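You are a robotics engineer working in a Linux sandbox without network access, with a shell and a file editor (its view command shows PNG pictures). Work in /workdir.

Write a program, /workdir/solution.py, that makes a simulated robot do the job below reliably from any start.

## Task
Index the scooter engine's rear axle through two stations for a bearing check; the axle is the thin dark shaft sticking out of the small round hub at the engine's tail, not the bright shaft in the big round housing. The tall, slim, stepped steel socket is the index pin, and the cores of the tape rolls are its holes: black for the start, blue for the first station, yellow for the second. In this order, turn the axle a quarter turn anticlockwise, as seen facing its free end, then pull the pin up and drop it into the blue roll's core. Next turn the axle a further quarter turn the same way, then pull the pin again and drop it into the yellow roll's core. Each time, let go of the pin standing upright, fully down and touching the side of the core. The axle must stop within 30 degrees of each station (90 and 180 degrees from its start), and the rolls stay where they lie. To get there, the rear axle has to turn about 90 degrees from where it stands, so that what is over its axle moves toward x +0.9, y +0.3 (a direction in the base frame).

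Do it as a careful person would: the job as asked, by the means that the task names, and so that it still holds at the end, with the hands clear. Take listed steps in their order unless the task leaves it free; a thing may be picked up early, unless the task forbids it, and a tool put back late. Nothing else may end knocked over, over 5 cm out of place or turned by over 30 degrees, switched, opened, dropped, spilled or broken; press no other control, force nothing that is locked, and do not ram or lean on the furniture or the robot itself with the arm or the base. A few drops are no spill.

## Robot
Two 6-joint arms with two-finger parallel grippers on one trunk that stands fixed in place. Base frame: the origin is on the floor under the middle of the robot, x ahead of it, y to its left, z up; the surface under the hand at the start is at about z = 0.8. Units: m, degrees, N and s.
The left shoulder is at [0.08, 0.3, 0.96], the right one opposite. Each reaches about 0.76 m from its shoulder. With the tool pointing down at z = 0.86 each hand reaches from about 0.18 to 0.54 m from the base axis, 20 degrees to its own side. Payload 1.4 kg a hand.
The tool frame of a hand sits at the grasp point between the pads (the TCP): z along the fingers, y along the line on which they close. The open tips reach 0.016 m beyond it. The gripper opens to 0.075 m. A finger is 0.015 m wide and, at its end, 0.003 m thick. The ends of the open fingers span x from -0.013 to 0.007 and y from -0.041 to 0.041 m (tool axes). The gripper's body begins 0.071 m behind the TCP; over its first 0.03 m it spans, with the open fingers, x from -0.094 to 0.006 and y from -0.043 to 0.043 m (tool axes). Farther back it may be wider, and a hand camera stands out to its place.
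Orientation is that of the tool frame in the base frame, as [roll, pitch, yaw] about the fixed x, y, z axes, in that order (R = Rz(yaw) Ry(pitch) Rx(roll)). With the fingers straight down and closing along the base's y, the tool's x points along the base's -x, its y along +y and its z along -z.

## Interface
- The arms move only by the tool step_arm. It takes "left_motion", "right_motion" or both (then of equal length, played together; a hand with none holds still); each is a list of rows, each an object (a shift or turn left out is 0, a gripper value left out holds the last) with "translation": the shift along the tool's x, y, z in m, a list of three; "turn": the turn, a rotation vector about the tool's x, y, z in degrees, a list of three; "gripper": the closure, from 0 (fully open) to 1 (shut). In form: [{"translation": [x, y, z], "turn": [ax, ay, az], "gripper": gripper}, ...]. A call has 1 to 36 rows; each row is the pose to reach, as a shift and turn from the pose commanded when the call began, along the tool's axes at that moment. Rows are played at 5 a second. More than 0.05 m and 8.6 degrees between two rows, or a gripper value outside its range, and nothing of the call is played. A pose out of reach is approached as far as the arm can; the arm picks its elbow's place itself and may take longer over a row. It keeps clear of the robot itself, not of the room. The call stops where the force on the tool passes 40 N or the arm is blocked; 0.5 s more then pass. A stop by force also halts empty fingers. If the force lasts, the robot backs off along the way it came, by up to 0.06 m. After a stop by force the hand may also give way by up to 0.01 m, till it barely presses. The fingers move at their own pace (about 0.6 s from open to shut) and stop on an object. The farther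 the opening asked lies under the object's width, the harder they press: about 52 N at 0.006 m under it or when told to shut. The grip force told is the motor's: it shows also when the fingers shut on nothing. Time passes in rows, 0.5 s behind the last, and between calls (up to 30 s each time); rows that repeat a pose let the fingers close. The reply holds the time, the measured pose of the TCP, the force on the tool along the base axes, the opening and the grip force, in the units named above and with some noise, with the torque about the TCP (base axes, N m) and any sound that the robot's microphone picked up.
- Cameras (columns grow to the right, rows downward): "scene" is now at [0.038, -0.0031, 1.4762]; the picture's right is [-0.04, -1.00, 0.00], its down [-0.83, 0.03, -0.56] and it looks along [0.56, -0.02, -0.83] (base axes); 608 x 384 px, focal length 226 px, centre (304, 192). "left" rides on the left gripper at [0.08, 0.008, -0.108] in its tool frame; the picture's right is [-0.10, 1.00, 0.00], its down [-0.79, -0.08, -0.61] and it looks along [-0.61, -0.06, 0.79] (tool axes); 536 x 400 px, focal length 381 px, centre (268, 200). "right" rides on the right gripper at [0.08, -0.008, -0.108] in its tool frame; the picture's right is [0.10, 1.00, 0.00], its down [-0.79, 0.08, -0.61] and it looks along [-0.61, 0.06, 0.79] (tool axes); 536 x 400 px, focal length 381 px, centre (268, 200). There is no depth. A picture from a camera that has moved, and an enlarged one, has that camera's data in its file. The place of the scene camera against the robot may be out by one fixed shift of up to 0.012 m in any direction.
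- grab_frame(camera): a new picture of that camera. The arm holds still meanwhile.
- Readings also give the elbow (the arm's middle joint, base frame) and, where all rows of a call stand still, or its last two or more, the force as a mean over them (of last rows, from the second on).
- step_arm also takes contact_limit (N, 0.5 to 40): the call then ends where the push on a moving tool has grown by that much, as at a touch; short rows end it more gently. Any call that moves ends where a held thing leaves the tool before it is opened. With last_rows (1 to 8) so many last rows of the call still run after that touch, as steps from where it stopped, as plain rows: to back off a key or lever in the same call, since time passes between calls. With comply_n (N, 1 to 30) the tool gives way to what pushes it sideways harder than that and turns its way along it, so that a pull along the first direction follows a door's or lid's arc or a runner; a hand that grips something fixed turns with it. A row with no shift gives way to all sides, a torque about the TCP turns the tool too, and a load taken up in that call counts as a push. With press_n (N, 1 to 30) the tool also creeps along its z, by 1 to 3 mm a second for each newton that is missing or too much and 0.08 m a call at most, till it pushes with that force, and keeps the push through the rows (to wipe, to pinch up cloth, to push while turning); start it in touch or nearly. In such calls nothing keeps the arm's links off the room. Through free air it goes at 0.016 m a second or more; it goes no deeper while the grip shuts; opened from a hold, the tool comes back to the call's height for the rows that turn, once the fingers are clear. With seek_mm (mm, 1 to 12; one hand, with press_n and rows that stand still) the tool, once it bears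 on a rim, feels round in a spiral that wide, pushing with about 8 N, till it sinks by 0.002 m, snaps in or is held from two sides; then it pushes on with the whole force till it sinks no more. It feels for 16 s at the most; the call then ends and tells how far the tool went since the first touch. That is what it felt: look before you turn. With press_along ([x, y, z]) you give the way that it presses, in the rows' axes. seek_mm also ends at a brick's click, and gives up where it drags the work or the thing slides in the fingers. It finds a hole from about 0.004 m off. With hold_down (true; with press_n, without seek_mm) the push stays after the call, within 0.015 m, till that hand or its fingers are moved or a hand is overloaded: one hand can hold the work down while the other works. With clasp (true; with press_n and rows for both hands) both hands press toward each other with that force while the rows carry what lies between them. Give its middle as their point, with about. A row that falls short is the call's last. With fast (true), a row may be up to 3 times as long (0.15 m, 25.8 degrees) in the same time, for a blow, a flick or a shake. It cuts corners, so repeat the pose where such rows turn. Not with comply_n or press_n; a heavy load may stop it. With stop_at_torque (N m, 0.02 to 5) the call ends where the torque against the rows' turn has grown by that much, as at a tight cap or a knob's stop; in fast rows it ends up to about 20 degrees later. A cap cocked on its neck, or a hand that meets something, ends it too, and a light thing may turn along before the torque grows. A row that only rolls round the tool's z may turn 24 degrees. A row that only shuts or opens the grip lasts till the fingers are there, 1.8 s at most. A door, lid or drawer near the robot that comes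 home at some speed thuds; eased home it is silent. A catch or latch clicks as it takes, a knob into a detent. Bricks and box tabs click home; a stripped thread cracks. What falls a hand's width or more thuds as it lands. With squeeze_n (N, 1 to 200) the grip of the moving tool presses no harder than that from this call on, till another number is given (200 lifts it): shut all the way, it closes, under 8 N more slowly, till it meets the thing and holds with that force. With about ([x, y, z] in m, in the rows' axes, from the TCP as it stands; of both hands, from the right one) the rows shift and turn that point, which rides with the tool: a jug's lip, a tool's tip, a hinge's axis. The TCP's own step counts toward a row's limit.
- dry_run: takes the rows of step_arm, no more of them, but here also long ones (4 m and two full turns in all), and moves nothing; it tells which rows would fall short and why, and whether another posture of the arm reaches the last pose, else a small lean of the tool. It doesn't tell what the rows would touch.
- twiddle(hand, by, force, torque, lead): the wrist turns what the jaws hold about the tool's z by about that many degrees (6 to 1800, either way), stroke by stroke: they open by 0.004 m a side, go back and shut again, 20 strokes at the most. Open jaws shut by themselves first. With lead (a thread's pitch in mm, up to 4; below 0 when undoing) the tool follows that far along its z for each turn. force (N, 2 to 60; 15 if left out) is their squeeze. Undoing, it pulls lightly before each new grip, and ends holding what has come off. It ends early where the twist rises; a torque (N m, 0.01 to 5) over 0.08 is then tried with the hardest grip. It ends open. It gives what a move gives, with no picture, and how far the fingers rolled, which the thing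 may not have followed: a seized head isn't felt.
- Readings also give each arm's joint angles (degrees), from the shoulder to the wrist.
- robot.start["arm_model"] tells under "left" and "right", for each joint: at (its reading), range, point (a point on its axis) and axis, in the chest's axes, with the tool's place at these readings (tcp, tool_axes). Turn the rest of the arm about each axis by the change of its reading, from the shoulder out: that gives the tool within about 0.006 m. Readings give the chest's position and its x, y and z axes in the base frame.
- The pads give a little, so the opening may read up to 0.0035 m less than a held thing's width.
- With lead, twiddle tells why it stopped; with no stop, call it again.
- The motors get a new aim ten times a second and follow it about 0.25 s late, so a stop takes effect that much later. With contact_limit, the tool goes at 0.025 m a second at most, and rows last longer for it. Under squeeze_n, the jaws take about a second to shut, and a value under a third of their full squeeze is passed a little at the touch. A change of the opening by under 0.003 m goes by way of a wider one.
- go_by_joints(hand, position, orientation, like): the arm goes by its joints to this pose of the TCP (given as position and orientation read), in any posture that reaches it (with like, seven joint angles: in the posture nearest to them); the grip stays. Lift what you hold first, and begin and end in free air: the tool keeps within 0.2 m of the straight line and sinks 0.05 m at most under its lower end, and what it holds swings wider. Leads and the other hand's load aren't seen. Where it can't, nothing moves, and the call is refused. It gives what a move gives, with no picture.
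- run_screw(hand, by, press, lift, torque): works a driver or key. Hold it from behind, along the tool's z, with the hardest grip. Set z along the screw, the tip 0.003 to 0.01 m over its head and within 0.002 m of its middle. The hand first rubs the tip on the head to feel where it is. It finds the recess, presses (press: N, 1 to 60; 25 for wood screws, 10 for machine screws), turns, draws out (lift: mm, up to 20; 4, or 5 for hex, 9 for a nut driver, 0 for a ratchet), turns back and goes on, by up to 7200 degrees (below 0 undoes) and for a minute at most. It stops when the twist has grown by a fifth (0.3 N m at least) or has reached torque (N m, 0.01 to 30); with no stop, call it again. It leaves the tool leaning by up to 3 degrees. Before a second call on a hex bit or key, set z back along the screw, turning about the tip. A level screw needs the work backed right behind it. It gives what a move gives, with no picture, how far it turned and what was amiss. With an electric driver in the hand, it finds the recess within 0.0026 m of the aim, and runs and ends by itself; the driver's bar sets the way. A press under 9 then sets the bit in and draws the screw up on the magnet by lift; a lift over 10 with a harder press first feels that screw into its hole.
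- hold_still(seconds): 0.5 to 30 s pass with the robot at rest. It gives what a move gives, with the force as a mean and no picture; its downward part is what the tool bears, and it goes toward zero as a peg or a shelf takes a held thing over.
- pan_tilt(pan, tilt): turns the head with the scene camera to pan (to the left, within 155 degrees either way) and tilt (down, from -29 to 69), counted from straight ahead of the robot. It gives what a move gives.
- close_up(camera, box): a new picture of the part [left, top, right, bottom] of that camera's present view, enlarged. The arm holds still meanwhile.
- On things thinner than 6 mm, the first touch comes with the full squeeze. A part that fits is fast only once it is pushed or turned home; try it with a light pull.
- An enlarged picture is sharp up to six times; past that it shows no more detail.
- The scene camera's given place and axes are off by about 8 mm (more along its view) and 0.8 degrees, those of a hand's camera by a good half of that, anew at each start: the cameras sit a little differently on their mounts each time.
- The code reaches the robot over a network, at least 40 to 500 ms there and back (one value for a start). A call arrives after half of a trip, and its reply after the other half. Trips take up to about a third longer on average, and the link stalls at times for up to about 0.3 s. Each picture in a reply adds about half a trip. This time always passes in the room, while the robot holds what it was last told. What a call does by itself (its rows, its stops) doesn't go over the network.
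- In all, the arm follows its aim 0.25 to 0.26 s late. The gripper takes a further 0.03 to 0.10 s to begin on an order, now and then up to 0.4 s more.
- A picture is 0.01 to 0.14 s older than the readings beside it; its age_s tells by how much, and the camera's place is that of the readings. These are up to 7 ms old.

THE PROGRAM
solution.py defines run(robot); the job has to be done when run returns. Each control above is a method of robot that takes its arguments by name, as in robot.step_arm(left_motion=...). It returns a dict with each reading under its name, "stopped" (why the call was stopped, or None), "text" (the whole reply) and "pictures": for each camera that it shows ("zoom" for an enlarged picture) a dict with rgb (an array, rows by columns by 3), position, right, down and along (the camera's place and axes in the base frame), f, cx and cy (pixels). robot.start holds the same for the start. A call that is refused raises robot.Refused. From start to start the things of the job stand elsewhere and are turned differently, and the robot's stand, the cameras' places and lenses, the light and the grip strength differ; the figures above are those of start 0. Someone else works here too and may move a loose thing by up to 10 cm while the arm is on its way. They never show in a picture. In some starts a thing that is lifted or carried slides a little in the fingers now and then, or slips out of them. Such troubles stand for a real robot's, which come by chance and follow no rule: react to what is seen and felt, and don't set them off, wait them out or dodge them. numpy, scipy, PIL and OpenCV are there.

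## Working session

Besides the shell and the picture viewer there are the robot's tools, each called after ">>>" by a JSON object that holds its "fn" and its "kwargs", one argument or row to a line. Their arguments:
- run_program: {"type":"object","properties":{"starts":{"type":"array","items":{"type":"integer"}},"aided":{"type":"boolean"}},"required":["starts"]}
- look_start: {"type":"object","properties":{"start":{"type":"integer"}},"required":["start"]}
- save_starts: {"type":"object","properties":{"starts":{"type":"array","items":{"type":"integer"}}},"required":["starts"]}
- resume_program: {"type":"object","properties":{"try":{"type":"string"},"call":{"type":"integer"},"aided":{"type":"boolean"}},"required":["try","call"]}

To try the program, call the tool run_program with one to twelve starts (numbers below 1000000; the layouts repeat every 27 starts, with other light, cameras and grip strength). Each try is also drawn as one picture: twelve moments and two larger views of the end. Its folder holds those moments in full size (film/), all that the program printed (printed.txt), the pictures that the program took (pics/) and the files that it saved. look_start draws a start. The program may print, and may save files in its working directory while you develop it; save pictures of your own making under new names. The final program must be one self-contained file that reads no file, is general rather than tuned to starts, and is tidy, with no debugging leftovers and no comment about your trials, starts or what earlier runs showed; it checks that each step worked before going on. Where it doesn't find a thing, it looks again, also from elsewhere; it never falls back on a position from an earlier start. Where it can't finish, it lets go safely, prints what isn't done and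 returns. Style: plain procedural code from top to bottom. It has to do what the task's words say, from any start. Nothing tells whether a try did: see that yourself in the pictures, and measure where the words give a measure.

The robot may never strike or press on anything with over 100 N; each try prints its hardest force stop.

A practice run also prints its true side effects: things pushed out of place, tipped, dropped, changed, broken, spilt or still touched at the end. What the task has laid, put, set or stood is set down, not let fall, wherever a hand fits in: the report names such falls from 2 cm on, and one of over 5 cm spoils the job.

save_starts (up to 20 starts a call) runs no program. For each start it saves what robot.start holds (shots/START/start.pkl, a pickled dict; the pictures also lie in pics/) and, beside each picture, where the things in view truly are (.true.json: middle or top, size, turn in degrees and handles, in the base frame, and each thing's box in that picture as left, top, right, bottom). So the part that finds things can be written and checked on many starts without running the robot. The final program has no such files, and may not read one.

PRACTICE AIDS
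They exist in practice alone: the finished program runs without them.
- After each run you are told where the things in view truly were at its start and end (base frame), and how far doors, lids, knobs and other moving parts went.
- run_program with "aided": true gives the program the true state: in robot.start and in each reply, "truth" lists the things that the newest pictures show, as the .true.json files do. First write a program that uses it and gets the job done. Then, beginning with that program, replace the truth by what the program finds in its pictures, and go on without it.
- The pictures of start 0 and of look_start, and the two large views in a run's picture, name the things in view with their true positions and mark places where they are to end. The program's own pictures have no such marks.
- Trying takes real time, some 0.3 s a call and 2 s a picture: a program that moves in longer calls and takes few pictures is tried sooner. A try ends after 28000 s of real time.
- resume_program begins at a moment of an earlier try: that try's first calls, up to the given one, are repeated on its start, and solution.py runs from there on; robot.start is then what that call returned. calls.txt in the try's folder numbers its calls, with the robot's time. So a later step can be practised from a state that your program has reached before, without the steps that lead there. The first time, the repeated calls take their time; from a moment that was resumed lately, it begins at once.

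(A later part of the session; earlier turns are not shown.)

View /workdir/runs/041_start143/film.png

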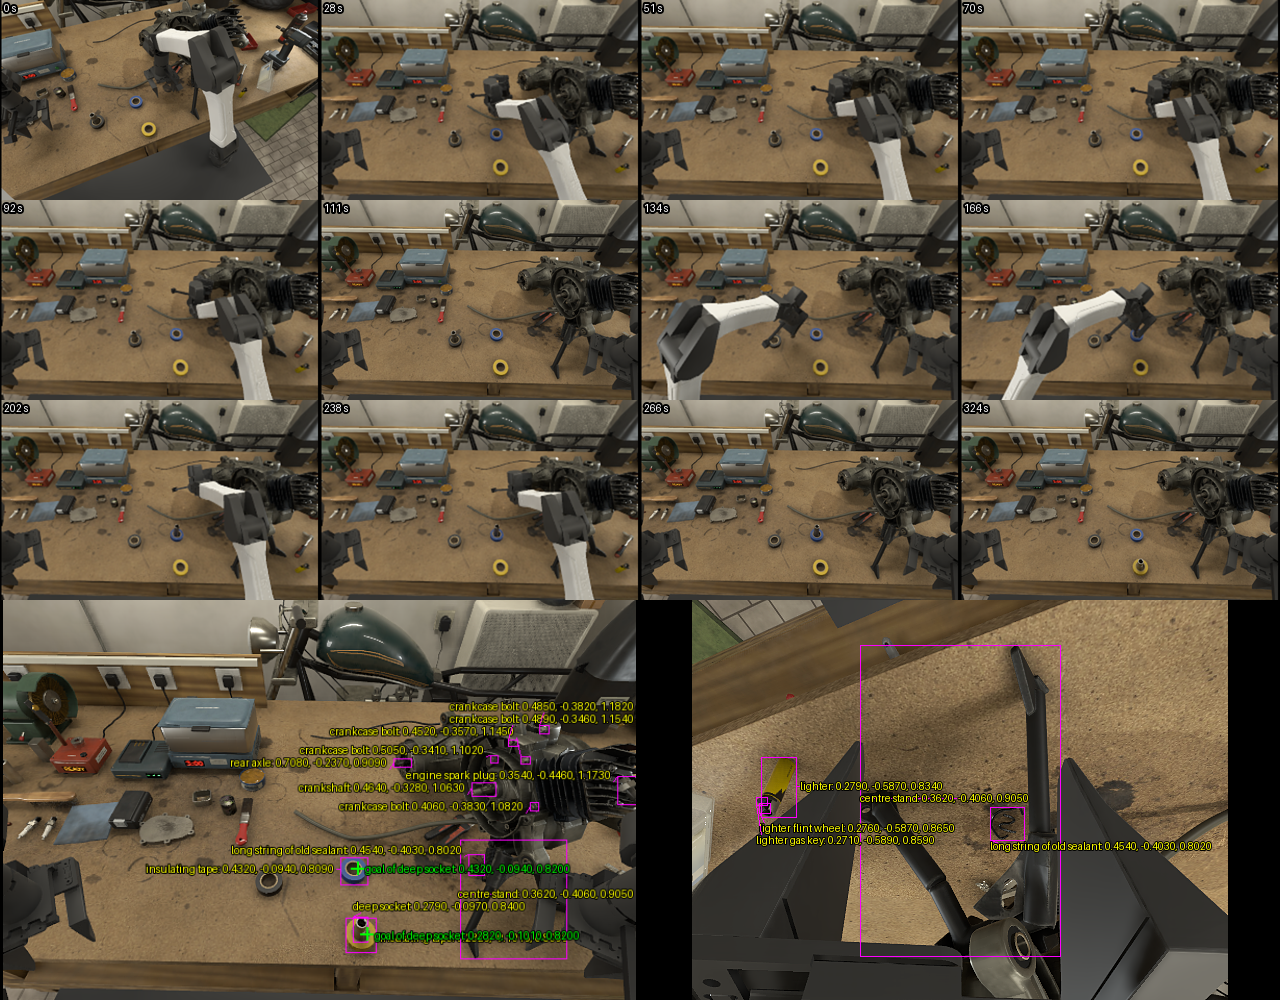

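```bash
cd /workdir && ls runs/041_start143 runs/041_start143/film; ls runs/041_start143/pics | wc -l; head -30 runs/041_start143/calls.txt; cat runs/041_start143/printed.txt; sed -n 460,900p solution.py
```

```text
runs/041_start143:
calls.txt
film
film.png
pics
printed.txt
solution.py

runs/041_start143/film:
00_0s.png
01_28s.png
02_51s.png
03_70s.png
04_92s.png
05_111s.png
06_134s.png
07_166s.png
08_202s.png
09_238s.png
10_266s.png
11_324s.png
222
1 1.0 s step_arm
2 4.4 s step_arm
3 5.4 s step_arm
4 8.9 s step_arm
5 10.3 s pan_tilt
6 10.3 s grab_frame
7 11.1 s close_up
8 15.9 s step_arm
9 16.0 s grab_frame
10 19.6 s step_arm
11 27.6 s step_arm
12 28.6 s step_arm
13 28.7 s grab_frame
14 33.1 s step_arm
15 33.9 s step_arm
16 34.0 s grab_frame
17 35.5 s step_arm
18 35.6 s grab_frame
19 37.3 s step_arm
20 38.1 s step_arm
21 38.9 s step_arm
22 39.0 s grab_frame
23 39.2 s close_up
24 40.0 s step_arm
25 42.2 s step_arm
26 42.9 s step_arm
27 45.7 s step_arm
28 46.5 s step_arm
29 48.5 s step_arm
30 48.5 s grab_frame
Done.
    return dict(bot.robot.close_up(camera=camera, box=box)["pictures"]["zoom"])


def finger_outline(pose, gap):
    place, axes = pose
    parts = []
    for side in (-1, 1):
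        corners = place + ((FINGER_OUTLINE + [0, gap / 2, 0]) * [1, side, 1]) @ axes.T
        outward = side * axes[:, 1]
        for k, (bright, count) in enumerate(((-outward, 12), (-outward, 4), (axes[:, 2], 2), (outward, 10), (outward, 10))):
            parts.append(segment(corners[k], corners[k + 1], bright, count, WARM))
    return np.concatenate(parts)


def fit_fingers(pic, pose):
    """How far the open fingers appear from where they should (tool axes), and how well they fit."""
    place, axes = pose
    _, shift = search(pic, finger_outline(pose, OPENING), 30, np.arange(-0.02, 0.0201, 0.002))
    x, quality = fit(pic, lambda x: finger_outline((place + shift + x[:3], turned(x[3:]) @ axes), OPENING),
                     [0.005] * 3 + [0.3] * 3)
    return axes.T @ (shift + x[:3]), quality


def calibrate(bot, hand):
    """Find how a hand camera sits on its mount, from where its own open fingers appear."""
    over_bench = -25 * SIDE[hand]
    for tilt in (None, 0, -10, 10):
        if bot.camera_quality[hand] > 0.8:
            return
        if tilt is None:
            pic, pose = bot.robot.start["pictures"][hand], bot.first_pose[hand]
        else:
            place = shoulder(hand) + turned(over_bench * UP) @ [0.27 + 0.003 * tilt, 0, 0]
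            reach_out(bot, hand, (place, pointing_down(over_bench, tilt)))
            pic, pose = bot.robot.grab_frame(camera=hand)["pictures"][hand], measured(bot, hand)
            park(bot, hand)
        shift, quality = fit_fingers(pic, pose)
        if quality > bot.camera_quality[hand]:
            bot.camera_shift[hand], bot.camera_quality[hand] = shift, quality


# ---------------------------------------------------------------------------------- the head camera

def bench_places(height, step=0.005):
    """A grid over the part of the bench that the arms can reach."""
    return np.stack(np.meshgrid(np.arange(0.2, 0.9, step), np.arange(-0.55, 0.55, step), BENCH + height), -1).reshape(-1, 3)


def best_places(places, scores, count, least=-np.inf):
    """The places with the highest scores, no two of them close together."""
    chosen = []
    while len(chosen) < count and scores.max() > least:
        chosen.append(places[scores.argmax()])
        scores = np.where(np.linalg.norm(places - chosen[-1], axis=1) < 0.05, -np.inf, scores)
    return chosen


def at_height(pic, point, height):
    """Where the line of sight through a point passes that height over the bench."""
    sight = point - pic["position"]
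    return pic["position"] + sight * (BENCH + height - pic["position"][2]) / sight[..., 2:]


def colours(pic, points):
    at = project(pic, points)
    return np.stack([sample(channel(pic, weights), at) for weights in np.eye(3)], -1)


def colour_misfit(pic, tops, colour):
    """How much rolls with their tops at these places would differ from tape of that colour on bare bench."""
    tape, around = (colours(pic, tops[:, None] + ring(np.zeros(3), UP, radius, 1, 12, GREY)[:, 0]) for radius in (0.026, 0.05))
    bench = np.median(around, axis=(0, 1))
    return (np.percentile(np.linalg.norm(tape - bench - TAPE_COLOUR[colour], axis=-1), 45, axis=1)
            + 0.5 * np.median(np.linalg.norm(around - bench, axis=-1), axis=1))


def roll_silhouette(pic, top, normal, mix):
    return np.concatenate([arc(pic, top, normal, ROLL_RADIUS, 1, 180, 90, 24, mix),
                           arc(pic, top - ROLL_HEIGHT * normal, normal, ROLL_RADIUS, 1, 0, 70, 16, mix)])


def roll_outline(pic, top, normal, colour):
    mix = TAPE_MIX[colour]
    return np.concatenate([roll_silhouette(pic, top, normal, mix),
                           ring(top, normal, CORE_OUTSIDE, -1, 48, mix), ring(top, normal, CORE_INSIDE, 1, 48, mix)])


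def spot_roll(bot, view, colour):
    """The middle of a roll's top as the head camera sees it, or None."""
    tops = bench_places(ROLL_HEIGHT)
    middle = tops.mean(0)
    scores = sweep(view, roll_silhouette(view, middle, UP, np.negative(TAPE_COLOUR[colour])), tops - middle)
    for top in best_places(tops, scores - colour_misfit(view, tops, colour), 8):
        pic = enlarged(bot, "scene", view, top, 0.06)
        score, shift = search(pic, roll_outline(pic, top, UP, colour), 50, (-0.02, 0.0, 0.02))
        misfit = {name: colour_misfit(pic, (top + shift)[None], name)[0] for name in TAPE_COLOUR}
        if score > 0.38 and misfit[colour] == min(misfit.values()) < 0.5:
            return at_height(pic, top + shift, ROLL_HEIGHT)
    return None


def tail_outline(pic, centre, axis, mix):
    """The edges of the hub and the axle against the bench, seen from aslant."""
    return np.concatenate([arc(pic, centre, axis, HUB_RADIUS, 1, 180, 90, 24, mix),
                           sides(pic, centre, axis, HUB_RADIUS, -HUB_DEPTH, 0.0, 4, mix),
                           sides(pic, centre, axis, AXLE_RADIUS, 0.01, AXLE_LENGTH, 5, mix)])


def spot_hub(bot, view):
    """The middle of the hub's face and the axle's direction as the head camera sees them, or None."""
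    axis = unit(np.cross(UP, AXLE_TOP_MOVES))
    places = bench_places(AXLE_HEIGHT)
    middle = places.mean(0)
    scores = sweep(view, tail_outline(view, middle, axis, WARM), places - middle)
    for centre in best_places(places, scores, 8):
        pic = enlarged(bot, "scene", view, centre, 0.08)

        def outline(centre, axis):
            return np.concatenate([hub_outline(centre, axis), tail_outline(pic, centre, axis, GREY)])

        score, shift, guess = max((search(pic, outline(centre, guess), 50, np.arange(-0.06, 0.07, 0.02)) + (guess,)
                                   for guess in turned(np.arange(-21, 22, 7)[:, None] * UP) @ axis), key=lambda found: found[0])
        x, quality = fit(pic, lambda x: outline(centre + shift + x[:3], leaned(guess, x[3:])), [0.01] * 3 + [0.05] * 2)
        if score > 0.27 and quality > 0.33:
            by_size = centre + shift + x[:3]
            by_height = at_height(pic, by_size, AXLE_HEIGHT)
            return by_height + flat(by_size - by_height) / 2, unit(flat(leaned(guess, x[3:])))
    return None


def look_for(bot, name, spot, *arguments):
    """Look for a thing with the head, in other directions too if it is not found."""
    for pan, tilt in HEAD_VIEWS:
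        if np.abs(np.subtract(bot.reading["head pan, tilt"], (pan, tilt))).max() > 2:
            bot.reading = bot.robot.pan_tilt(pan=pan, tilt=tilt)
        view = dict(bot.robot.grab_frame(camera="scene")["pictures"]["scene"])
        bot.first_view = bot.first_view or view
        found = spot(bot, view, *arguments)
        if found is not None:
            return found
    raise Trouble(f"{name} was not found")


# ---------------------------------------------------------------------------------- the axle

def hub_outline(centre, axis):
    return np.concatenate([ring(centre, axis, radius, sign, 60, GREY) for radius, sign in HUB_RINGS])


def tip_outline(tip, axis):
    return np.concatenate([ring(tip, axis, AXLE_DIMPLE, 1, 20, GREY), ring(tip, axis, AXLE_RADIUS - 0.001, -1, 12, GREY)])


def fit_hub(pic, centre, axis, spread):
    """The middle of the hub's face and the axle's direction, seen from about end-on; None if not seen."""
    depths = np.arange(-spread, spread + 1e-6, 0.004)
    _, shift = search(pic, hub_outline(centre, axis), int(spread * 2200), depths)
    x, quality = fit(pic, lambda x: hub_outline(centre + shift + x[:3], leaned(axis, x[3:])), [0.005] * 3 + [0.03] * 2)
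    centre = centre + shift + x[:3]
    tip_score, shift = search(pic, tip_outline(centre + AXLE_LENGTH * axis, axis), 14, blur=0.8)
    tip = centre + AXLE_LENGTH * axis + shift
    x, _ = fit(pic, lambda x: ring(tip + x, axis, AXLE_DIMPLE, 1, 20, GREY), [0.0005] * 3, (2,))
    sight = unit(tip + x - pic["position"])
    tip = pic["position"] + sight * ((centre + AXLE_LENGTH * axis - pic["position"]) @ axis) / (sight @ axis)
    if quality < 0.3 or tip_score < 0.3:
        return None
    return centre, unit(tip - centre)


def axle_grip(centre, axis, turn, slant):
    """The tool's pose on the axle. turn: the camera's side, from straight up; slant: the tool against the axle."""
    side = turned(turn * axis) @ unit(flat(UP, axis))
    ahead = -axis * np.cos(np.radians(slant)) + side * np.sin(np.radians(slant))
    x = unit(flat(side, ahead))
    return centre + (AXLE_LENGTH - 0.006) * axis - 0.001 * x, np.c_[x, np.cross(ahead, x), ahead]


def spline_wave(pic, centre, axis):
    """The splines as a complex number: its angle over their count is where they stand, its size how clearly they show."""
    angle = np.radians(np.arange(0, 360, 2))[:, None]
    top = unit(flat(UP, axis))
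    out = np.cos(angle) * top + np.sin(angle) * np.cross(axis, top)
    image = channel(pic, WARM)
    profile = sum(sample(image, project(pic, centre + SPLINE_END * axis + radius * out)) for radius in SPLINE_RADII)
    profile = np.tanh(3 * (profile - ndimage.uniform_filter1d(profile, len(angle) // SPLINES, mode="wrap")))
    return np.mean(profile * np.exp(1j * SPLINES * angle[:, 0]))


def stroke_poses(centre, axis, first, slant):
    grips = [axle_grip(centre, axis, first + share * STROKE, slant) for share in (0, 0.5, 1)]
    return grips + [(grips[0][0] + 0.08 * axis, grips[0][1])]


def plan_strokes(centre, axis, hands):
    """The hand, first turn and slant that leave the joints most room."""
    plans = [(hand, first, slant) for hand in hands for first in range(70, 106, 5) for slant in range(15, 41, 5)]
    return max(plans, key=lambda plan: room(plan[0], stroke_poses(centre, axis, *plan[1:])))


def see_hub(bot, hand, hub, spread):
    """The hub (centre, axis) as the hand sees it from where it is, or else from a little farther back."""
    for _ in range(3):
        seen = fit_hub(hand_picture(bot, hand), *hub, spread)
        if seen is not None:
            return seen
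        place, axes = bot.aim[hand]
        play(bot, hand, straight(bot.aim[hand], (place + 0.012 * hub[1], axes)))
        spread = max(spread, 0.03) + 0.01
    raise Trouble("the hand did not find the axle")


def line_up(bot, hand, hub, first, slant):
    """Bring the open fingers round the axle's end, looking as they go. Returns the hub."""
    for _ in range(5):
        grip = axle_grip(*hub, first, slant)
        if not settle(bot, hand, grip, 0.0015, 4):
            raise Trouble("the hand met something at the axle")
        hub = see_hub(bot, hand, hub, 0.012)
        grip = axle_grip(*hub, first, slant)
        off = grip[1].T @ (grip[0] - measured(bot, hand)[0])
        if np.linalg.norm(off) < 0.0028:
            return hub
    if np.linalg.norm(off) > 0.005:
        raise Trouble("the fingers did not get round the axle")
    return hub


def see_splines(bot, hand, hub):
    return spline_wave(hand_picture(bot, hand, hub[0] + SPLINE_END * hub[1], 0.02), *hub)


def stroke(bot, hand, hub, degrees):
    """Grip the axle, turn it and let go. Returns by how much the hand turned."""
    centre, axis = hub
    slacken(bot, hand)
    set_fingers(bot, hand, 0.03, 0.02, 0, 0, 0)
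    held = abs(finger_gap(bot, hand) - 2 * AXLE_RADIUS) < 0.004
    slacken(bot, hand)
    place, axes = measured(bot, hand)
    pivot = place + flat(centre - place, axis)
    if held:
        turns = [turned(angle * axis) for angle in np.linspace(0, degrees, int(abs(degrees) / 3) + 2)[1:]]
        play(bot, hand, [(pivot + turn @ (place - pivot), turn @ axes) for turn in turns])
    turn = turn_between(axes, measured(bot, hand)[1]) @ axis
    slacken(bot, hand)
    set_fingers(bot, hand, 0.025, 0.04, OPENING)
    return turn


def turn_axle(bot, station):
    """Turn the axle on to a station, in strokes. Its splines show how far each stroke has taken it."""
    hub = bot.hub = look_for(bot, "the axle", spot_hub)
    bot.free_hands = [hand for hand in SIDE if (bot.first_pose[hand][0] - hub[0]) @ hub[1] > -0.03]
    if not bot.free_hands:
        raise Trouble("no arm is on the axle's side of the engine")
    hand, first, slant = plan_strokes(*hub, bot.free_hands)
    calibrate(bot, hand)

    def stand_off(distance, rise=0.0):
        place, axes = axle_grip(*hub, first, slant)
        return place + distance * hub[1] + rise * UP, axes

    reach_out(bot, hand, stand_off(0.1, 0.025))
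    bot.way_back[hand] = [bot.aim[hand]]
    hub = see_hub(bot, hand, hub, 0.06)
    for distance in (0.05, 0.03):
        _, first, slant = plan_strokes(*hub, [hand])
        settle(bot, hand, stand_off(distance), 0.004, 2)
        hub = see_hub(bot, hand, hub, 0.02)
    bot.way_back[hand] = [stand_off(0.04), stand_off(0.08, 0.025)]

    doubts = 0
    while station - bot.axle_turn > AXLE_TOLERANCE:
        hub = line_up(bot, hand, hub, first, slant)
        before = see_splines(bot, hand, hub)
        left = station - bot.axle_turn
        turn = stroke(bot, hand, hub, left / np.ceil(left / (STROKE + 4)))
        bot.axle_turn += turn
        hub = see_hub(bot, hand, hub, 0.015)
        after = see_splines(bot, hand, hub)
        slip = 0.0
        if min(abs(before), abs(after)) > 0.06:
            pitch = 360 / SPLINES
            slip = (turn - np.degrees(np.angle(after / before)) / SPLINES + 0.35 * pitch) % pitch - 0.35 * pitch
        bot.axle_turn -= slip
        doubts += slip > 7 or turn < 3
        if doubts > 2:
            raise Trouble("the axle does not follow the fingers")
        if station - bot.axle_turn > AXLE_TOLERANCE:
            play(bot, hand, [axle_grip(*hub, first + share * turn, slant) for share in np.linspace(1, 0, 8)[1:]])
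    withdraw(bot, hand)


# ---------------------------------------------------------------------------------- seeing the pin and the rolls

def fit_roll(pic, colour, top, normal, spread):
    """The middle of a roll's top and its upward direction in a hand's picture; None if not seen."""
    pixels = int(spread * pic["f"] / np.linalg.norm(top - pic["position"])) + 2
    depths = np.linspace(-1, 1, 9) * min(spread, 0.03)
    score, shift = search(pic, roll_outline(pic, top, normal, colour), pixels, depths, 1.5)
    x, quality = fit(pic, lambda x: roll_outline(pic, top + shift + x[:3], leaned(normal, x[3:]), colour),
                     [0.005] * 3 + [0.05] * 2, (6, 3, 2))
    top, normal = top + shift + x[:3], leaned(normal, x[3:])
    tape, core = (ring(top, normal, radius, 1, 48, GREY)[:, 0] for radius in (0.026, 0.019))
    shown = in_view(pic, tape) & in_view(pic, core)
    if shown.mean() < 0.3:
        return None
    tape, core = (np.median(colours(pic, points[shown]), axis=0) for points in (tape, core))
    seen = min(TAPE_COLOUR, key=lambda name: abs((tape - core - TAPE_COLOUR[name]) @ TINT))
    return (top, normal) if min(score / 0.3, quality / 0.4) > (1 + shown.mean()) / 2 and seen == colour else None


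def grid(first, first_steps, second, second_steps):
    """All shifts by so many steps along one way and so many along another."""
    return np.stack(np.meshgrid(first_steps, second_steps), -1).reshape(-1, 2) @ [first, second]


def standing_outline(pic, foot, axis):
    """The pin's edges above the roll. Its side mirrors the bench, while its step and its top mirror the grey ceiling."""
    top = foot + PIN_LENGTH * axis
    return np.concatenate([sides(pic, foot, axis, PIN_RADIUS, ROLL_HEIGHT, PIN_STEP - 0.004, 16, WARM),
                           sides(pic, foot, axis, PIN_RADIUS, ROLL_HEIGHT, PIN_STEP - 0.012, 8, np.negative(TINT)),
                           sides(pic, foot, axis, PIN_NECK, PIN_STEP + 0.004, PIN_LENGTH - 0.003, 12, WARM),
                           arc(pic, foot + PIN_STEP * axis, axis, PIN_RADIUS, 1, 0, 80, 20, TINT),
                           arc(pic, foot + (PIN_STEP + 0.0009) * axis, axis, PIN_NECK, -1, 0, 70, 16, TINT),
                           arc(pic, top - 0.0007 * axis, axis, PIN_NECK, 1, 0, 75, 12, TINT),
                           arc(pic, top, axis, PIN_BORE, 1, 0, 65, 14, GREY),
                           arc(pic, top, axis, PIN_RIM, 1, 180, 45, 14, WARM)])


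def fit_standing(pic, foot, axis):
    """The foot of a pin that stands about here, on the plane through this foot; None if not seen."""
    ways, steps = np.array(across(axis)), np.arange(-0.0064, 0.0065, 0.0004)
    shifts = grid(ways[0], steps, ways[1], steps)
    foot = foot + shifts[sweep(pic, standing_outline(pic, foot, axis), shifts, 1.5).argmax()]
    x, quality = fit(pic, lambda x: standing_outline(pic, foot + x @ ways, axis), [0.001, 0.001])
    return foot + x @ ways if quality > 0.23 else None


def ring_scores(pic, foot, axis, shifts):
    """How well the rings round the pin show at each of these shifts. They are bright or dark, as the light falls."""
    rings = [arc(pic, foot + height * axis, axis, radius, 1, 0, 60, 14, GREY) for height, radius in PIN_RINGS]
    return sum(np.abs(sweep(pic, each, shifts)) for each in rings)


def fit_held(pic, foot, axis):
    """The foot of a held pin that may have slid along its axis. A long slide must fit clearly better than none."""
    top, sideways = foot + PIN_LENGTH * axis, unit(np.cross(axis, pic["position"] - foot))
    shifts = grid(axis, np.arange(-0.045, 0.01, 0.0003), sideways, np.arange(-0.002, 0.0021, 0.0004))
    scores = ring_scores(pic, foot, axis, shifts) - 0.25 * (np.abs(shifts @ axis) > 0.005)
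    for part in (arc(pic, top, axis, PIN_BORE, 1, 0, 60, 14, GREY), arc(pic, top, axis, PIN_RIM - 0.0003, 1, 180, 60, 14, GREY),
                 sides(pic, foot, axis, PIN_RADIUS, 0.002, PIN_GRIP, 14, WARM)):
        scores += sweep(pic, part, shifts)
    return foot + shifts[scores.argmax()]
# ---------------------------------------------------------------------------------- moving the pin
# A move's state: the hand and its tilt, and the roll that it is at (colour, top, normal).
# For a pin that stands outside the cores the colour is None, and top is where a roll round it would have its top.

def pin_grip(move, point, normal):
    """The tool's pose with its pads round this point of an upright pin."""
    axes = turned(np.degrees(np.cross(UP, normal))) @ pointing_down(azimuth_of(move.hand, point), move.tilt)
    return point - PAD * axes[:, 2], axes


def stand_off(move, top, back, rise):
    """The tool's pose behind and above the grip on a pin in this roll."""
    place, axes = pin_grip(move, top + (PIN_GRIP - ROLL_HEIGHT + rise) * UP, UP)
    return place - back * unit(flat(axes[:, 2])), axes


def room_at(move, top):
    return room(move.hand, [stand_off(move, top, 0, rise) for rise in (0, CARRY_HEIGHT)])


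def plan_move(bot, here, there):
    """The hand and tilt that reach both places with enough room, as near to the usual tilt as can be."""
    moves = [SimpleNamespace(hand=hand, tilt=tilt) for tilt in (20, 25, 15, 30, 10, 35) for hand in bot.free_hands]
    return max(moves, key=lambda move: min(room_at(move, here), room_at(move, there), 38))


def find_roll(bot, move, colour, top):
    """Find a roll with the hand's camera: from where the hand is, or else from farther back."""
    for spread in (0.04, 0.08, 0.12):
        roll = fit_roll(hand_picture(bot, move.hand), colour, top, move.normal, spread)
        if roll is not None:
            move.colour, (move.top, move.normal) = colour, roll
            return
        place, axes = bot.aim[move.hand]
        play(bot, move.hand, straight((place, axes), (place - 0.035 * unit(flat(axes[:, 2])), axes), 0.015))
    raise Trouble(f"the hand did not find the {colour} roll")


def look_closely(bot, move, foot):
    """A close-up of the roll and of a pin with its foot about here. Updates where the roll is."""
    for _ in range(2):
        pic = hand_picture(bot, move.hand, [move.top - ROLL_HEIGHT / 2 * UP, foot + PIN_LENGTH * UP], [0.04, 0.022])
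        if move.colour is None:
            return pic
        roll = fit_roll(pic, move.colour, move.top, move.normal, 0.014)
        if roll is not None:
            move.top, move.normal = roll
            return pic
    raise Trouble(f"the {move.colour} roll is not where it was")


def see_standing(bot, move, spread=0.004):
    """The foot of the standing pin."""
    if move.colour is None:
        foot, move.normal = see_loose(bot, move.hand, move.top - ROLL_HEIGHT * move.normal, move.normal, spread)
        move.top = foot + ROLL_HEIGHT * move.normal
        return foot
    pic = look_closely(bot, move, move.top - ROLL_HEIGHT * UP)
    foot = fit_standing(pic, move.top - ROLL_HEIGHT * move.normal, move.normal)
    if foot is None:
        raise Trouble(f"the pin does not stand in the {move.colour} roll")
    return foot


def note_hold(bot, hand, foot, axis):
    """Note how the pin sits in the tool's axes. The pads keep it parallel to them."""
    place, axes = measured(bot, hand)
    bot.hold[hand] = (foot - place) @ axes, unit(axis @ axes * [1, 0, 1])


def held_pin(bot, hand):
    """The foot and axis of the pin in the fingers."""
    if finger_gap(bot, hand) < PIN_NECK:
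        raise Trouble("the pin has slipped out of the fingers")
    place, axes = measured(bot, hand)
    return place + axes @ bot.hold[hand][0], axes @ bot.hold[hand][1]


def check_hold(bot, hand):
    if np.linalg.norm(bot.hold[hand][0] - [0, 0, PAD]) > PIN_STEP + 0.005:
        raise Trouble("the pin has slid too far in the fingers")


def see_held(bot, move):
    """Look at the roll, and at whether the pin has slid. Returns the foot's height and its way out of the core's middle."""
    foot, axis = held_pin(bot, move.hand)
    foot = fit_held(look_closely(bot, move, foot), foot, axis)
```

```bash
cd /workdir && sed -n 900,1341p solution.py
```

```text
    foot = fit_held(look_closely(bot, move, foot), foot, axis)
    note_hold(bot, move.hand, foot, axis)
    return (foot - move.top) @ move.normal + ROLL_HEIGHT, np.linalg.norm(flat(foot - move.top, move.normal))


def hold_at(bot, move, top, height, aside=0.0):
    """The tool's pose with the held pin upright over a roll, its foot at this height and so far aside."""
    foot, axis = held_pin(bot, move.hand)
    place, axes = measured(bot, move.hand)
    swing = turned((azimuth_of(move.hand, top) - azimuth_of(move.hand, foot)) * move.normal)
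    swing = turned(np.degrees(np.cross(swing @ axis, move.normal))) @ swing
    return top + (height - ROLL_HEIGHT) * move.normal + swing @ (place - foot + aside * axes[:, 1]), swing @ axes


def close_on_pin(bot, hand):
    set_fingers(bot, hand, NARROW, 0.032, 0.028, 0, 0, 0, 0, 0)
    if abs(finger_gap(bot, hand) - PIN_RADIUS - PIN_NECK) > 0.006:
        raise Trouble("the fingers did not get hold of the pin")


def let_go(bot, hand, opening=OPENING):
    """Open the fingers gently."""
    slacken(bot, hand)
    set_fingers(bot, hand, *np.linspace(0.02, 0.032, 8), NARROW, opening)
    bot.hold[hand] = None


def pull_pin(bot, move):
    """Grip the standing pin and pull it up."""
    hand = move.hand
    foot = see_standing(bot, move)
    for _ in range(5):
        grip = pin_grip(move, foot + PIN_GRIP * move.normal, move.normal)
        if (np.abs((grip[0] - measured(bot, hand)[0]) @ grip[1]) < [0.003, 0.0015, 0.003]).all():
            break
        if not settle(bot, hand, grip, 0.0015, 2):
            raise Trouble("the hand met something at the pin")
        foot = see_standing(bot, move)
    close_on_pin(bot, hand)
    place, axes = measured(bot, hand)
    note_hold(bot, hand, place + flat(foot - place, axes[:, 1]), move.normal)
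    for _ in range(4):
        settle(bot, hand, hold_at(bot, move, move.top, CARRY_HEIGHT), 0.003, 2)
        height, _ = see_held(bot, move)
        check_hold(bot, hand)
        if height > CARRY_HEIGHT - 0.005:
            return
    raise Trouble("the pin did not come up")


def carry_pin(bot, move, colour, top):
    """Carry the pin, low over the bench, to over the roll that lies about here. Look on the way whether it slides."""
    hand = move.hand
    end = top - 0.001 * move.tilt * unit(flat(top - shoulder(hand)))
    for place in np.linspace(move.top, end, int(np.linalg.norm(end - move.top) / 0.03) + 2)[1:]:
        arrived = nudge(bot, hand, hold_at(bot, move, place, CARRY_HEIGHT))
        foot, axis = held_pin(bot, hand)
        if not arrived:
            raise Trouble("the arm was stopped while it carried the pin")
        seen = fit_held(hand_picture(bot, hand, [foot, foot + PIN_LENGTH * axis], 0.022), foot, axis)
        note_hold(bot, hand, seen, axis)
        check_hold(bot, hand)
        if (foot - seen) @ axis > 0.005:
            settle(bot, hand, hold_at(bot, move, place, CARRY_HEIGHT), 0.003, 2)
    find_roll(bot, move, colour, top)
    settle(bot, hand, hold_at(bot, move, move.top, CARRY_HEIGHT - 0.003), 0.003, 2)


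def set_down(bot, move):
    """Lower the pin into the core, bring it to the side just over the bench, and go on down till it stands."""
    shifts = pushes = 0
    for _ in range(24):
        height, off = see_held(bot, move)
        if height < -0.0035:
            raise Trouble("the pin is not seen clearly in the fingers")
        if height < 0.001 * max(pushes, 1):
            return
        if height > ROLL_HEIGHT - 0.002 and off > 0.003:
            goal = np.clip(height - 0.004, 0.026, 0.032), 0.0
        elif height > 0.006:
            goal = max(height - 0.008, 0.0035), np.interp(height, (0.012, 0.028), (CORE_PLAY / 2, 0.0))
        elif off < CORE_PLAY - 0.001 and shifts < 3:
            goal, shifts = (0.003, CORE_PLAY), shifts + 1
        else:
            goal, pushes = (height - 0.003, min(off + 0.001, CORE_PLAY)), pushes + 1
        nudge(bot, move.hand, hold_at(bot, move, move.top, *goal))
    raise Trouble("the pin did not go down into the core")


def lower_till_touch(bot, hand):
    """Lower the hand till it stops following, as what it holds stands on something."""
    heights = []
    while finger_gap(bot, hand) > PIN_NECK and (len(heights) < 4 or heights[-4] - heights[-1] > 0.002):
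        place, axes = bot.aim[hand]
        if not play(bot, hand, [(place - 0.0035 * UP, axes)]):
            return
        heights.append(measured(bot, hand)[0][2])


def put_back(bot, move):
    """Set the held pin down by feel: where it is if it hangs between the rolls, or else in the roll that the hand saw last."""
    foot, _ = held_pin(bot, move.hand)
    if (foot - move.top) @ move.normal > -0.003:
        for top in (move.top + flat(foot - move.top, move.normal), move.top):
            settle(bot, move.hand, hold_at(bot, move, top, CARRY_HEIGHT), 0.002, 3)
    lower_till_touch(bot, move.hand)


def take_up_play(bot, move):
    """Close the last of the play between the standing pin and the core's side.

    A finger on the pin would only tip it, so a fingertip eases the roll against it till the pin is seen to stir.
    """
    hand = move.hand

    def beside_roll(height):
        _, axes = pin_grip(move, move.top, move.normal)
        return move.top + (height - ROLL_HEIGHT) * move.normal - FINGERTIP * axes[:, 2] - 0.0033 * side * axes[:, 1], axes

    def pin_middle():
        foot = see_standing(bot, move)
        return foot + PIN_LENGTH / 2 * move.normal

    side = np.sign((see_standing(bot, move) - move.top) @ pin_grip(move, move.top, move.normal)[1][:, 1])
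    settle(bot, hand, beside_roll(0.028), 0.0015, 3)
    see_standing(bot, move)
    for _ in range(5):
        if not settle(bot, hand, beside_roll(0.01), 0.0015, 3):
            raise Trouble(f"the hand met something at the {move.colour} roll")
        before = pin_middle()
        off = flat(before - move.top, move.normal)
        place, axes = measured(bot, hand)
        toward = side * axes[:, 1]
        play_left = max(np.sqrt(max(CORE_PLAY ** 2 - off @ off + (off @ toward) ** 2, 0)) - off @ toward, 0)
        gap = np.clip(2 * (ROLL_RADIUS + (move.top - place) @ toward - play_left - 0.0023), 2 * ROLL_RADIUS - 0.001, OPENING - 0.003)
        set_fingers(bot, hand, *np.linspace(OPENING - 0.003, gap, 16))
        set_fingers(bot, hand, OPENING, OPENING)
        after = pin_middle()
        if (before - after) @ toward > 0.0004 and np.linalg.norm(flat(after - move.top, move.normal)) > CORE_PLAY - 0.001:
            return
    raise Trouble("the pin does not touch the core's side")


def move_pin(bot, target):
    """Take the pin from where it stands to the core of the target roll."""
    source, bot.pin_roll = bot.pin_roll, None
    source, here = (source, look_for(bot, f"the {source} roll", spot_roll, source)) if source else find_pin(bot)
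    there = look_for(bot, f"the {target} roll", spot_roll, target)
    move = bot.move = plan_move(bot, here, there)
    hand, move.colour, move.top, move.normal = move.hand, source, here, UP
    calibrate(bot, hand)
    reach_out(bot, hand, stand_off(move, here, 0.055, 0.07))
    if source:
        find_roll(bot, move, source, here)
    else:
        see_standing(bot, move, 0.013)
    there = there + move.top - here
    settle(bot, hand, stand_off(move, move.top, 0.03, 0.035), 0.003, 1)
    if source != target:
        pull_pin(bot, move)
        carry_pin(bot, move, target, there)
        set_down(bot, move)
        let_go(bot, hand)
    take_up_play(bot, move)
    bot.pin_roll = target
    withdraw(bot, hand)


# ---------------------------------------------------------------------------------- seeing a dropped pin
# Its edges are bright or dark as the light falls, so only their directions count.

def line_directions(pic, blur, rolls):
    """The direction of a picture's lines, but for those of the rolls, as complex numbers of twice that angle."""
    down, right = np.gradient(np.stack([channel(pic, weights) for weights in np.eye(3)], -1), axis=(0, 1))
    real, imaginary, energy = (cv2.GaussianBlur(each.sum(-1), (0, 0), blur)
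                               for each in (down ** 2 - right ** 2, -2 * right * down, down ** 2 + right ** 2))
    scale = energy + cv2.GaussianBlur(energy, (0, 0), 2 * blur + 2) + 2 * np.median(energy)
    for top in rolls:
        for depth, radius in ((0, ROLL_RADIUS), (0, CORE_OUTSIDE), (0, CORE_INSIDE), (ROLL_HEIGHT, ROLL_RADIUS)):
            at = project(pic, arc(pic, top - depth * UP, UP, radius, 1, 0, 90 if depth else 180, 60, GREY)[:, 0])
            cv2.polylines(scale, [at.astype(np.int32)], False, 1e6, 4)
    return np.pad(((real + 1j * imaginary) / scale)[1:-1, 1:-1], 1)


def pin_lines():
    """Short lines on a pin along z that is seen from x: their middles, their weighted spans, and which end must face the camera."""
    lines = []
    for angle in (-90, -50, -17, 17, 50, 90):
        out, span = turned(angle * UP)[:, 0], 0.006 if abs(angle) == 90 else 0.0012
        lines += [[*(height * UP + (PIN_RADIUS if height < PIN_STEP else PIN_NECK) * out), *(span * UP), 0]
                  for height in (0.004, 0.011, 0.021, 0.028, 0.035, 0.042, 0.049, 0.058, 0.064, 0.07, 0.076)]
    round_side = (0, PIN_RADIUS, 0, 0), (0.016, PIN_RADIUS, 0, 0), (0.053, 0.0117, 0, 0), (PIN_LENGTH, PIN_RIM, 0, 0)
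    on_foot = (0, PIN_RADIUS, 180, -1), (0, 0.006, 0, -1), (0, 0.006, 180, -1)
    on_top = (PIN_LENGTH, PIN_RIM, 180, 1), (PIN_LENGTH, PIN_BORE, 0, 1), (PIN_LENGTH, PIN_BORE, 180, 1)
    for height, radius, middle, end in round_side + on_foot + on_top:
        for axes in turned((middle + np.linspace(-60, 60, 7))[:, None] * UP):
            lines.append([*(height * UP + radius * axes[:, 0]), *((0.2 if end else 0.6) * radius * axes[:, 1]), end])
    lines = np.array(lines)
    return lines[:, :3] - PIN_LENGTH / 2 * UP, lines[:, 3:6], lines[:, 6]


def pin_scores(pic, field, middles, axes):
    """How well the pin's lengthwise lines and its rings show in each of many poses."""
    points, spans, ends = pin_lines()
    sight = pic["position"] - middles
    side = unit(np.cross(axes, sight))
    frames = np.stack([np.cross(side, axes), side, axes], 1)
    at, ahead = (project(pic, middles[:, None] + each @ frames) for each in (points, points + 0.01 * spans))
    along = (ahead - at) @ [1, 1j]
    length = np.abs(along) * np.linalg.norm(sight, axis=1, keepdims=True) / (0.01 * pic["f"])
    length *= (ends == 0) | (ends * (sight * axes).sum(1, keepdims=True) > PIN_LENGTH / 2)
    u, v = np.clip(at, 0, np.array(field.shape[::-1]) - 1).astype(int).transpose(2, 0, 1)
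    evidence = (field[v, u] * along.conj() / along).real * length
    lengthwise = spans[:, 2] > 0
    return np.stack([evidence[:, part].sum(1) / (length[:, part].sum(1) + doubt)
                     for part, doubt in ((lengthwise, 0.06), (~lengthwise, 0.1))], 1)


def from_rolls(points, rolls):
    """How far each point is from the side of the nearest roll, seen from above."""
    return np.linalg.norm(points[:, None, :2] - np.array(rolls)[:, :2], axis=-1).min(1) - ROLL_RADIUS


def at_rest(pic, middles, axes, rolls):
    """The middles of pins, moved along the line of sight till the pins touch the bench or lie flat on a roll."""
    height = PIN_LENGTH / 2 * np.abs(axes[:, 2:]) + PIN_RADIUS * np.linalg.norm(axes[:, :2], axis=1, keepdims=True)
    on_roll = at_height(pic, middles, height + ROLL_HEIGHT)
    lies_on_roll = (from_rolls(on_roll, rolls) < 0.008) & (np.abs(axes[:, 2]) < 0.15)
    return np.where(lies_on_roll[:, None], on_roll, at_height(pic, middles, height))


def fit_loose(pic, middles, axes, rolls=()):
    """The pin's score, middle and axis: the best of a crowd of guesses, of which the better ones are varied ever more finely."""
    pixels = pic["f"] / np.linalg.norm(middles[0] - pic["position"])
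    for size in np.geomspace(0.002, 0.0004, 10):
        field = line_directions(pic, max(size * pixels, 0.7), rolls)
        if rolls:
            middles = at_rest(pic, middles, axes, rolls)
        scores = np.concatenate([pin_scores(pic, field, middles[k:k + 2000], axes[k:k + 2000]) for k in range(0, len(axes), 2000)])
        scores = scores.min(1) + 300 * (size - 0.0004) * scores.max(1)
        best = np.argsort(-scores)[:max(len(axes) // 40, 40)]
        score, middle, axis = scores[best[0]], middles[best[0]], axes[best[0]]
        best = np.repeat(best, 20 if len(best) > 40 else 40)
        along_sight = CHANCE.normal(0, 2 * size, (len(best), 1)) * unit(middle - pic["position"])
        middles = CHANCE.normal(middles[best] + along_sight, 0.6 * size)
        axes = unit(CHANCE.normal(axes[best], 25 * size))
    return score, middle, axis


def change_at(bot, view, points):
    """For each row of points, how much their colours have changed since the head's first view."""
    change = colours(view, points) - colours(bot.first_view, points)
    return np.linalg.norm(change, axis=-1).mean(1)


def was_bare(bot, places):
    """Whether the bench round each of these places was bare in the head's first view."""
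    around = colours(bot.first_view, places[:, None] + ring(np.zeros(3), UP, 0.025, 1, 12, GREY)[:, 0])
    return np.percentile(np.linalg.norm(around - np.median(around, axis=(0, 1)), axis=-1), 85, axis=1) < 0.45


def spot_pin(bot, view, rolls):
    """The pin's foot and axis as the head camera sees them, upright in a core or where the bench has changed; or None."""
    places = bench_places(PIN_RADIUS)
    places = places[(from_rolls(places, rolls) < 0.18) & in_view(view, places) & in_view(bot.first_view, places)]
    places = places[was_bare(bot, places) | (from_rolls(places, rolls) < 0.035)]
    guesses = [(top, CHANCE.normal(top + 0.021 * UP, 0.004, (8000, 3)), unit(CHANCE.normal(UP, 0.04, (8000, 3)))) for top in rolls]
    for place in best_places(places, change_at(bot, view, places[:, None] + ring(np.zeros(3), UP, 0.01, 1, 8, GREY)[:, 0]), 5, 0.4):
        axes = CHANCE.normal(size=(300000, 3))
        axes[:, 2] = np.abs(axes[:, 2]) * CHANCE.choice([0, 0, 1, 1, 30], len(axes))
        axes = unit(axes)
        middles = at_rest(view, place + CHANCE.uniform(-0.04, 0.04, axes.shape), axes, rolls)
        best = np.argsort(-change_at(bot, view, middles[:, None] + axes[:, None] * np.linspace(-0.034, 0.034, 5)[:, None]))[:20000]
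        guesses.append((place, middles[best], axes[best]))
    fits = [fit_loose(enlarged(bot, "scene", view, place, 0.08), middles, axes, rolls) for place, middles, axes in guesses]
    score, middle, axis = max(fits, key=lambda found: found[0])
    if abs(axis[2]) < 0.16:
        axis = unit(flat(axis))
    return (middle - PIN_LENGTH / 2 * axis, axis) if score > 0.14 else None


def see_loose(bot, hand, foot, axis, spread):
    """The foot and axis of a dropped pin that is about here, as the hand sees them.

    One picture shows distance and lean poorly, so the smaller the spread, the less of the change in them is believed.
    """
    middle = foot + PIN_LENGTH / 2 * axis
    for spread in spread + np.array([0, 0.006, 0.012]):
        pic = hand_picture(bot, hand, middle, PIN_LENGTH / 2 + 3 * spread)
        score, seen, seen_axis = fit_loose(pic, CHANCE.normal(middle, spread, (40000, 3)), unit(CHANCE.normal(axis, 0.08, (40000, 3))))
        if score > 0.085 and seen_axis @ axis > 0.92 and abs(seen[2] - middle[2]) < 0.02:
            sight, doubt = unit(seen - pic["position"]), max(1 - spread / 0.013, 0)
            axis = unit(seen_axis + doubt * (axis - seen_axis))
            return seen + doubt * ((middle - seen) @ sight) * sight - PIN_LENGTH / 2 * axis, axis
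    raise Trouble("the hand did not find the dropped pin")


# ---------------------------------------------------------------------------------- standing a fallen pin up
# A plan has the hand, the tool's azimuth and tilt, the pin's lean toward that azimuth, the place of the pads
# (height on the pin, aside), and the azimuth and lean with which the pin is set down again.

def pads_at(point, azimuth, tilt, back=0.0):
    """The tool's pose with its pads round a point, or so far back from that."""
    axes = pointing_down(azimuth, tilt)
    return point - (PAD + back) * axes[:, 2], axes


def lean_of(axis, near):
    """A pin's azimuth, within 90 degrees of near, and its lean toward that azimuth."""
    half_turns, off = divmod(np.degrees(np.arctan2(axis[1], axis[0])) - near + 90, 180)
    return near + off - 90, np.degrees(np.arccos(axis[2])) * (-1) ** half_turns


def righting(plan, start, end, count):
    """The tool's poses that turn the lifted pin, just over the rolls, while the pads go from over start to over end."""
    poses = []
    for point, azimuth, lean in zip(*(np.linspace(*ends, count) for ends in
                                      ((start, end), (plan.azimuth, plan.end_azimuth), (plan.lean, plan.end_lean)))):
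        height = 0.035 + plan.height * np.cos(np.radians(lean)) + PIN_RADIUS * abs(np.sin(np.radians(lean)))
        poses.append(pads_at(np.r_[point[:2], BENCH + height], azimuth, plan.tilt + plan.lean - lean))
    return poses


def finger_room(pose, rolls):
    """How far the half open fingers can keep from the rolls at this pose, and how far aside they must be for that."""
    place, axes = pose
    fingers = place + np.array([[flare * up - 0.0056, side * (NARROW / 2 + 0.003 + 0.24 * up), FINGERTIP - up]
                                for flare in (-0.8, 0.28) for side in (-1, 1) for up in (0, 0.01, 0.02, 0.035, 0.05)]) @ axes.T
    low = fingers[fingers[:, 2] < BENCH + ROLL_HEIGHT + 0.004]
    return max(((from_rolls(low + aside * axes[:, 1], rolls).min(initial=0.01), aside * axes[:, 1]) for aside in (0, 0.005, -0.005)),
               key=lambda each: each[0])


def plan_righting(bot, foot, axis, end, rolls):
    """The plan with most room. A pin that cannot be stood up as it lies is first laid with its top toward the arm."""
    plans = []
    for hand in bot.free_hands:
        out = azimuth_of(hand, foot)
        for near in (out - 60, out + 60):
            azimuth, lean = lean_of(axis, near)
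            ways = [(tilt, 0.066, turn, 0, 1.0)
                    for tilt in range(-32, 41, 8) for turn in range(-120, 121, 15) if abs(tilt + lean) < 61]
            ways += [(tilt, height, turn, lean, 0.25 - 4 * abs(height - PIN_LENGTH / 2))
                     for tilt in (0, 12, 24) for height in np.arange(0.008, 0.073, 0.008)
                     for turn in ((-105, 105) if lean > 0 else (-70, -55, 55, 70))]
            for tilt, height, turn, end_lean, worth in ways:
                point = foot + height * axis
                clear, aside = finger_room(pads_at(point, azimuth, tilt), rolls)
                plan = SimpleNamespace(hand=hand, azimuth=azimuth, tilt=tilt, lean=lean, height=height, aside=aside,
                                       end_azimuth=out + turn, end_lean=end_lean)
                poses = [pads_at(point, azimuth, tilt, back) for back in (0, 0.07)] + righting(plan, point, end, 5)
                plan.room = min(room(hand, poses, bot.hub), 4500 * clear)
                plans.append((worth * plan.room, plan))
    return max(plans, key=lambda each: each[0])[1]


def stand_up(bot, foot, axis, rolls):
    """Take up a pin that lies or leans, turn it and set it down on the bench beside where it was."""
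    places = bench_places(0.0)
    detour = np.linalg.norm(places - foot, axis=1) + 2 * np.abs(places[:, 0] - np.mean(rolls, axis=0)[0])
    space = np.minimum(from_rolls(places, rolls), (places - bot.hub[0]) @ bot.hub[1] - 0.19)
    end = places[np.argmax(np.minimum(space, 0.05) - 0.1 * detour)]
    plan = plan_righting(bot, foot, axis, end, rolls)
    if plan.room < 5:
        raise Trouble("the pin has fallen where no hand can take it")
    hand, shift = plan.hand, end - foot - plan.height * axis
    calibrate(bot, hand)
    reach_out(bot, hand, pads_at(foot + plan.height * axis, plan.azimuth, plan.tilt, 0.07))
    for spread, back in ((0.013, 0.035), (0.005, 0.0)):
        foot, axis = see_loose(bot, hand, foot, axis, spread)
        point = foot + plan.height * axis + plan.aside
        grip = pads_at(point, lean_of(axis, plan.azimuth)[0], plan.tilt, back)
        set_fingers(bot, hand, NARROW, NARROW)
        if not settle(bot, hand, grip, 0.002, 2) or np.linalg.norm(grip[0] - measured(bot, hand)[0]) > 0.008:
            raise Trouble("the hand met something at the fallen pin")
    close_on_pin(bot, hand)
    way = righting(plan, point, point + shift, 40)
    play(bot, hand, straight(bot.aim[hand], way[0], 0.008) + way[1:])
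    lower_till_touch(bot, hand)
    let_go(bot, hand, NARROW if plan.end_lean else OPENING)
    withdraw(bot, hand)


def find_pin(bot):
    """Look for the pin and stand it up if it has fallen over. Returns the colour of its roll, if it is in one, and the place."""
    for _ in range(4):
        rolls = {colour: look_for(bot, f"the {colour} roll", spot_roll, colour) for colour in TAPE_COLOUR}
        foot, axis = look_for(bot, "the pin", spot_pin, list(rolls.values()))
        if axis[2] > 0.92:
            top = flat(foot + PIN_LENGTH / 2 * axis) + (BENCH + ROLL_HEIGHT) * UP
            colour = min(rolls, key=lambda name: np.linalg.norm(rolls[name] - top))
            return (colour, rolls[colour]) if np.linalg.norm(rolls[colour] - top) < 0.012 else (None, top)
        stand_up(bot, foot, axis, list(rolls.values()))
    raise Trouble("the pin does not stay upright")


# ---------------------------------------------------------------------------------- the job

def set_up(robot):
    """What the program keeps track of."""
    bot = SimpleNamespace(robot=robot, reading=robot.start, hub=None, free_hands=list(SIDE), first_view=None,
                          axle_turn=0.0, pin_roll="black", move=None)
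    bot.first_pose = {hand: measured(bot, hand) for hand in SIDE}
    bot.aim = dict(bot.first_pose)
    bot.slack = {hand: np.zeros(6) for hand in SIDE}
    bot.camera_shift = {hand: np.zeros(3) for hand in SIDE}
    bot.camera_quality = {hand: 0.0 for hand in SIDE}
    bot.way_back = {hand: [] for hand in SIDE}
    bot.hold = {hand: None for hand in SIDE}
    return bot


def clear_hands(bot):
    """Set down what is held, let go, and park both arms."""
    for hand in SIDE:
        if PIN_NECK < finger_gap(bot, hand) < NARROW - 0.005:
            if bot.hold[hand] is not None:
                put_back(bot, bot.move)
            let_go(bot, hand)
        bot.hold[hand] = None
        withdraw(bot, hand)


def run(robot):
    bot = set_up(robot)
    steps = [("turning the axle to the first station", turn_axle, 90), ("moving the pin to the blue roll", move_pin, "blue"),
             ("turning the axle to the second station", turn_axle, 180), ("moving the pin to the yellow roll", move_pin, "yellow")]
    failures = 0
    while True:
        try:
            clear_hands(bot)
            if not steps or failures >= ATTEMPTS:
                break
            _, step, goal = steps[0]
            step(bot, goal)
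            steps, failures = steps[1:], 0
        except (Trouble, robot.Refused) as trouble:
            print(f"Trouble: {trouble}")
            failures += 3 if isinstance(trouble, Blocked) else 1
            if failures > ATTEMPTS + 2:
                break
    print("Not done: " + ", ".join(name for name, _, _ in steps) if steps else "Done.")
```

```bash
cd /workdir && cp solution.py bak/clean_b.py && for s in 134 135 136 137 138 139 140 141 142 143; do echo "== $s"; ls runs/041_start$s/pics | grep -E "scene.png" | tr '\n' ' '; echo; grep -n -E "pan_tilt" runs/041_start$s/calls.txt | tr '\n' ' '; echo; done; ls runs/041_start134/pics | head -20
```

```text
== 134
000_scene.png 005_scene.png 060_scene.png 063_scene.png 122_scene.png 210_scene.png 212_scene.png 
3:3 6.8 s pan_tilt 
== 135
000_scene.png 007_scene.png 084_scene.png 086_scene.png 153_scene.png 213_scene.png 215_scene.png 
5:5 10.4 s pan_tilt 
== 136
000_scene.png 005_scene.png 095_scene.png 098_scene.png 158_scene.png 212_scene.png 214_scene.png 
3:3 7.1 s pan_tilt 
== 137
000_scene.png 008_scene.png 080_scene.png 082_scene.png 146_scene.png 213_scene.png 215_scene.png 
5:5 10.8 s pan_tilt 
== 138
000_scene.png 008_scene.png 075_scene.png 077_scene.png 146_scene.png 203_scene.png 205_scene.png 
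5:5 11.8 s pan_tilt 
== 139
000_scene.png 007_scene.png 095_scene.png 097_scene.png 165_scene.png 256_scene.png 258_scene.png 
5:5 10.3 s pan_tilt 
== 140
000_scene.png 008_scene.png 079_scene.png 081_scene.png 142_scene.png 202_scene.png 204_scene.png 
5:5 11.2 s pan_tilt 
== 141
000_scene.png 007_scene.png 108_scene.png 110_scene.png 170_scene.png 231_scene.png 233_scene.png 
5:5 10.5 s pan_tilt 
== 142
000_scene.png 005_scene.png 088_scene.png 090_scene.png 151_scene.png 208_scene.png 210_scene.png 
3:3 7.3 s pan_tilt 
== 143
000_scene.png 007_scene.png 107_scene.png 109_scene.png 177_scene.png 268_scene.png 270_scene.png 
5:5 10.3 s pan_tilt 
000_left.json
000_left.png
000_right.json
000_right.png
000_scene.json
000_scene.png
005_scene.json
005_scene.png
006_zoom.json
006_zoom.png
009_left.json
009_left.png
011_left.json
011_left.png
014_left.json
014_left.png
016_left.json
016_left.png
017_zoom.json
017_zoom.png
```

```bash
cd /workdir && md5sum solution.py bak/clean_b.py && cat > solution.py <<'EOF'
import numpy as np
def run(robot):
    r = robot.grab_frame(camera="scene")
    t = r["truth"]
    if isinstance(t, dict):
        t = t.get("scene", t)
    print(str([x for x in t if "socket" in str(x) or "tape" in str(x) or "rear axle" in str(x)])[:900])
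EOF
sed -n '119,122p' runs/041_start134/calls.txt
```

```text
30b95e3fcef239c43da967b4b6ad84cc  solution.py
30b95e3fcef239c43da967b4b6ad84cc  bak/clean_b.py
119 145.3 s step_arm
120 147.2 s step_arm
121 147.3 s grab_frame
122 147.6 s close_up
```

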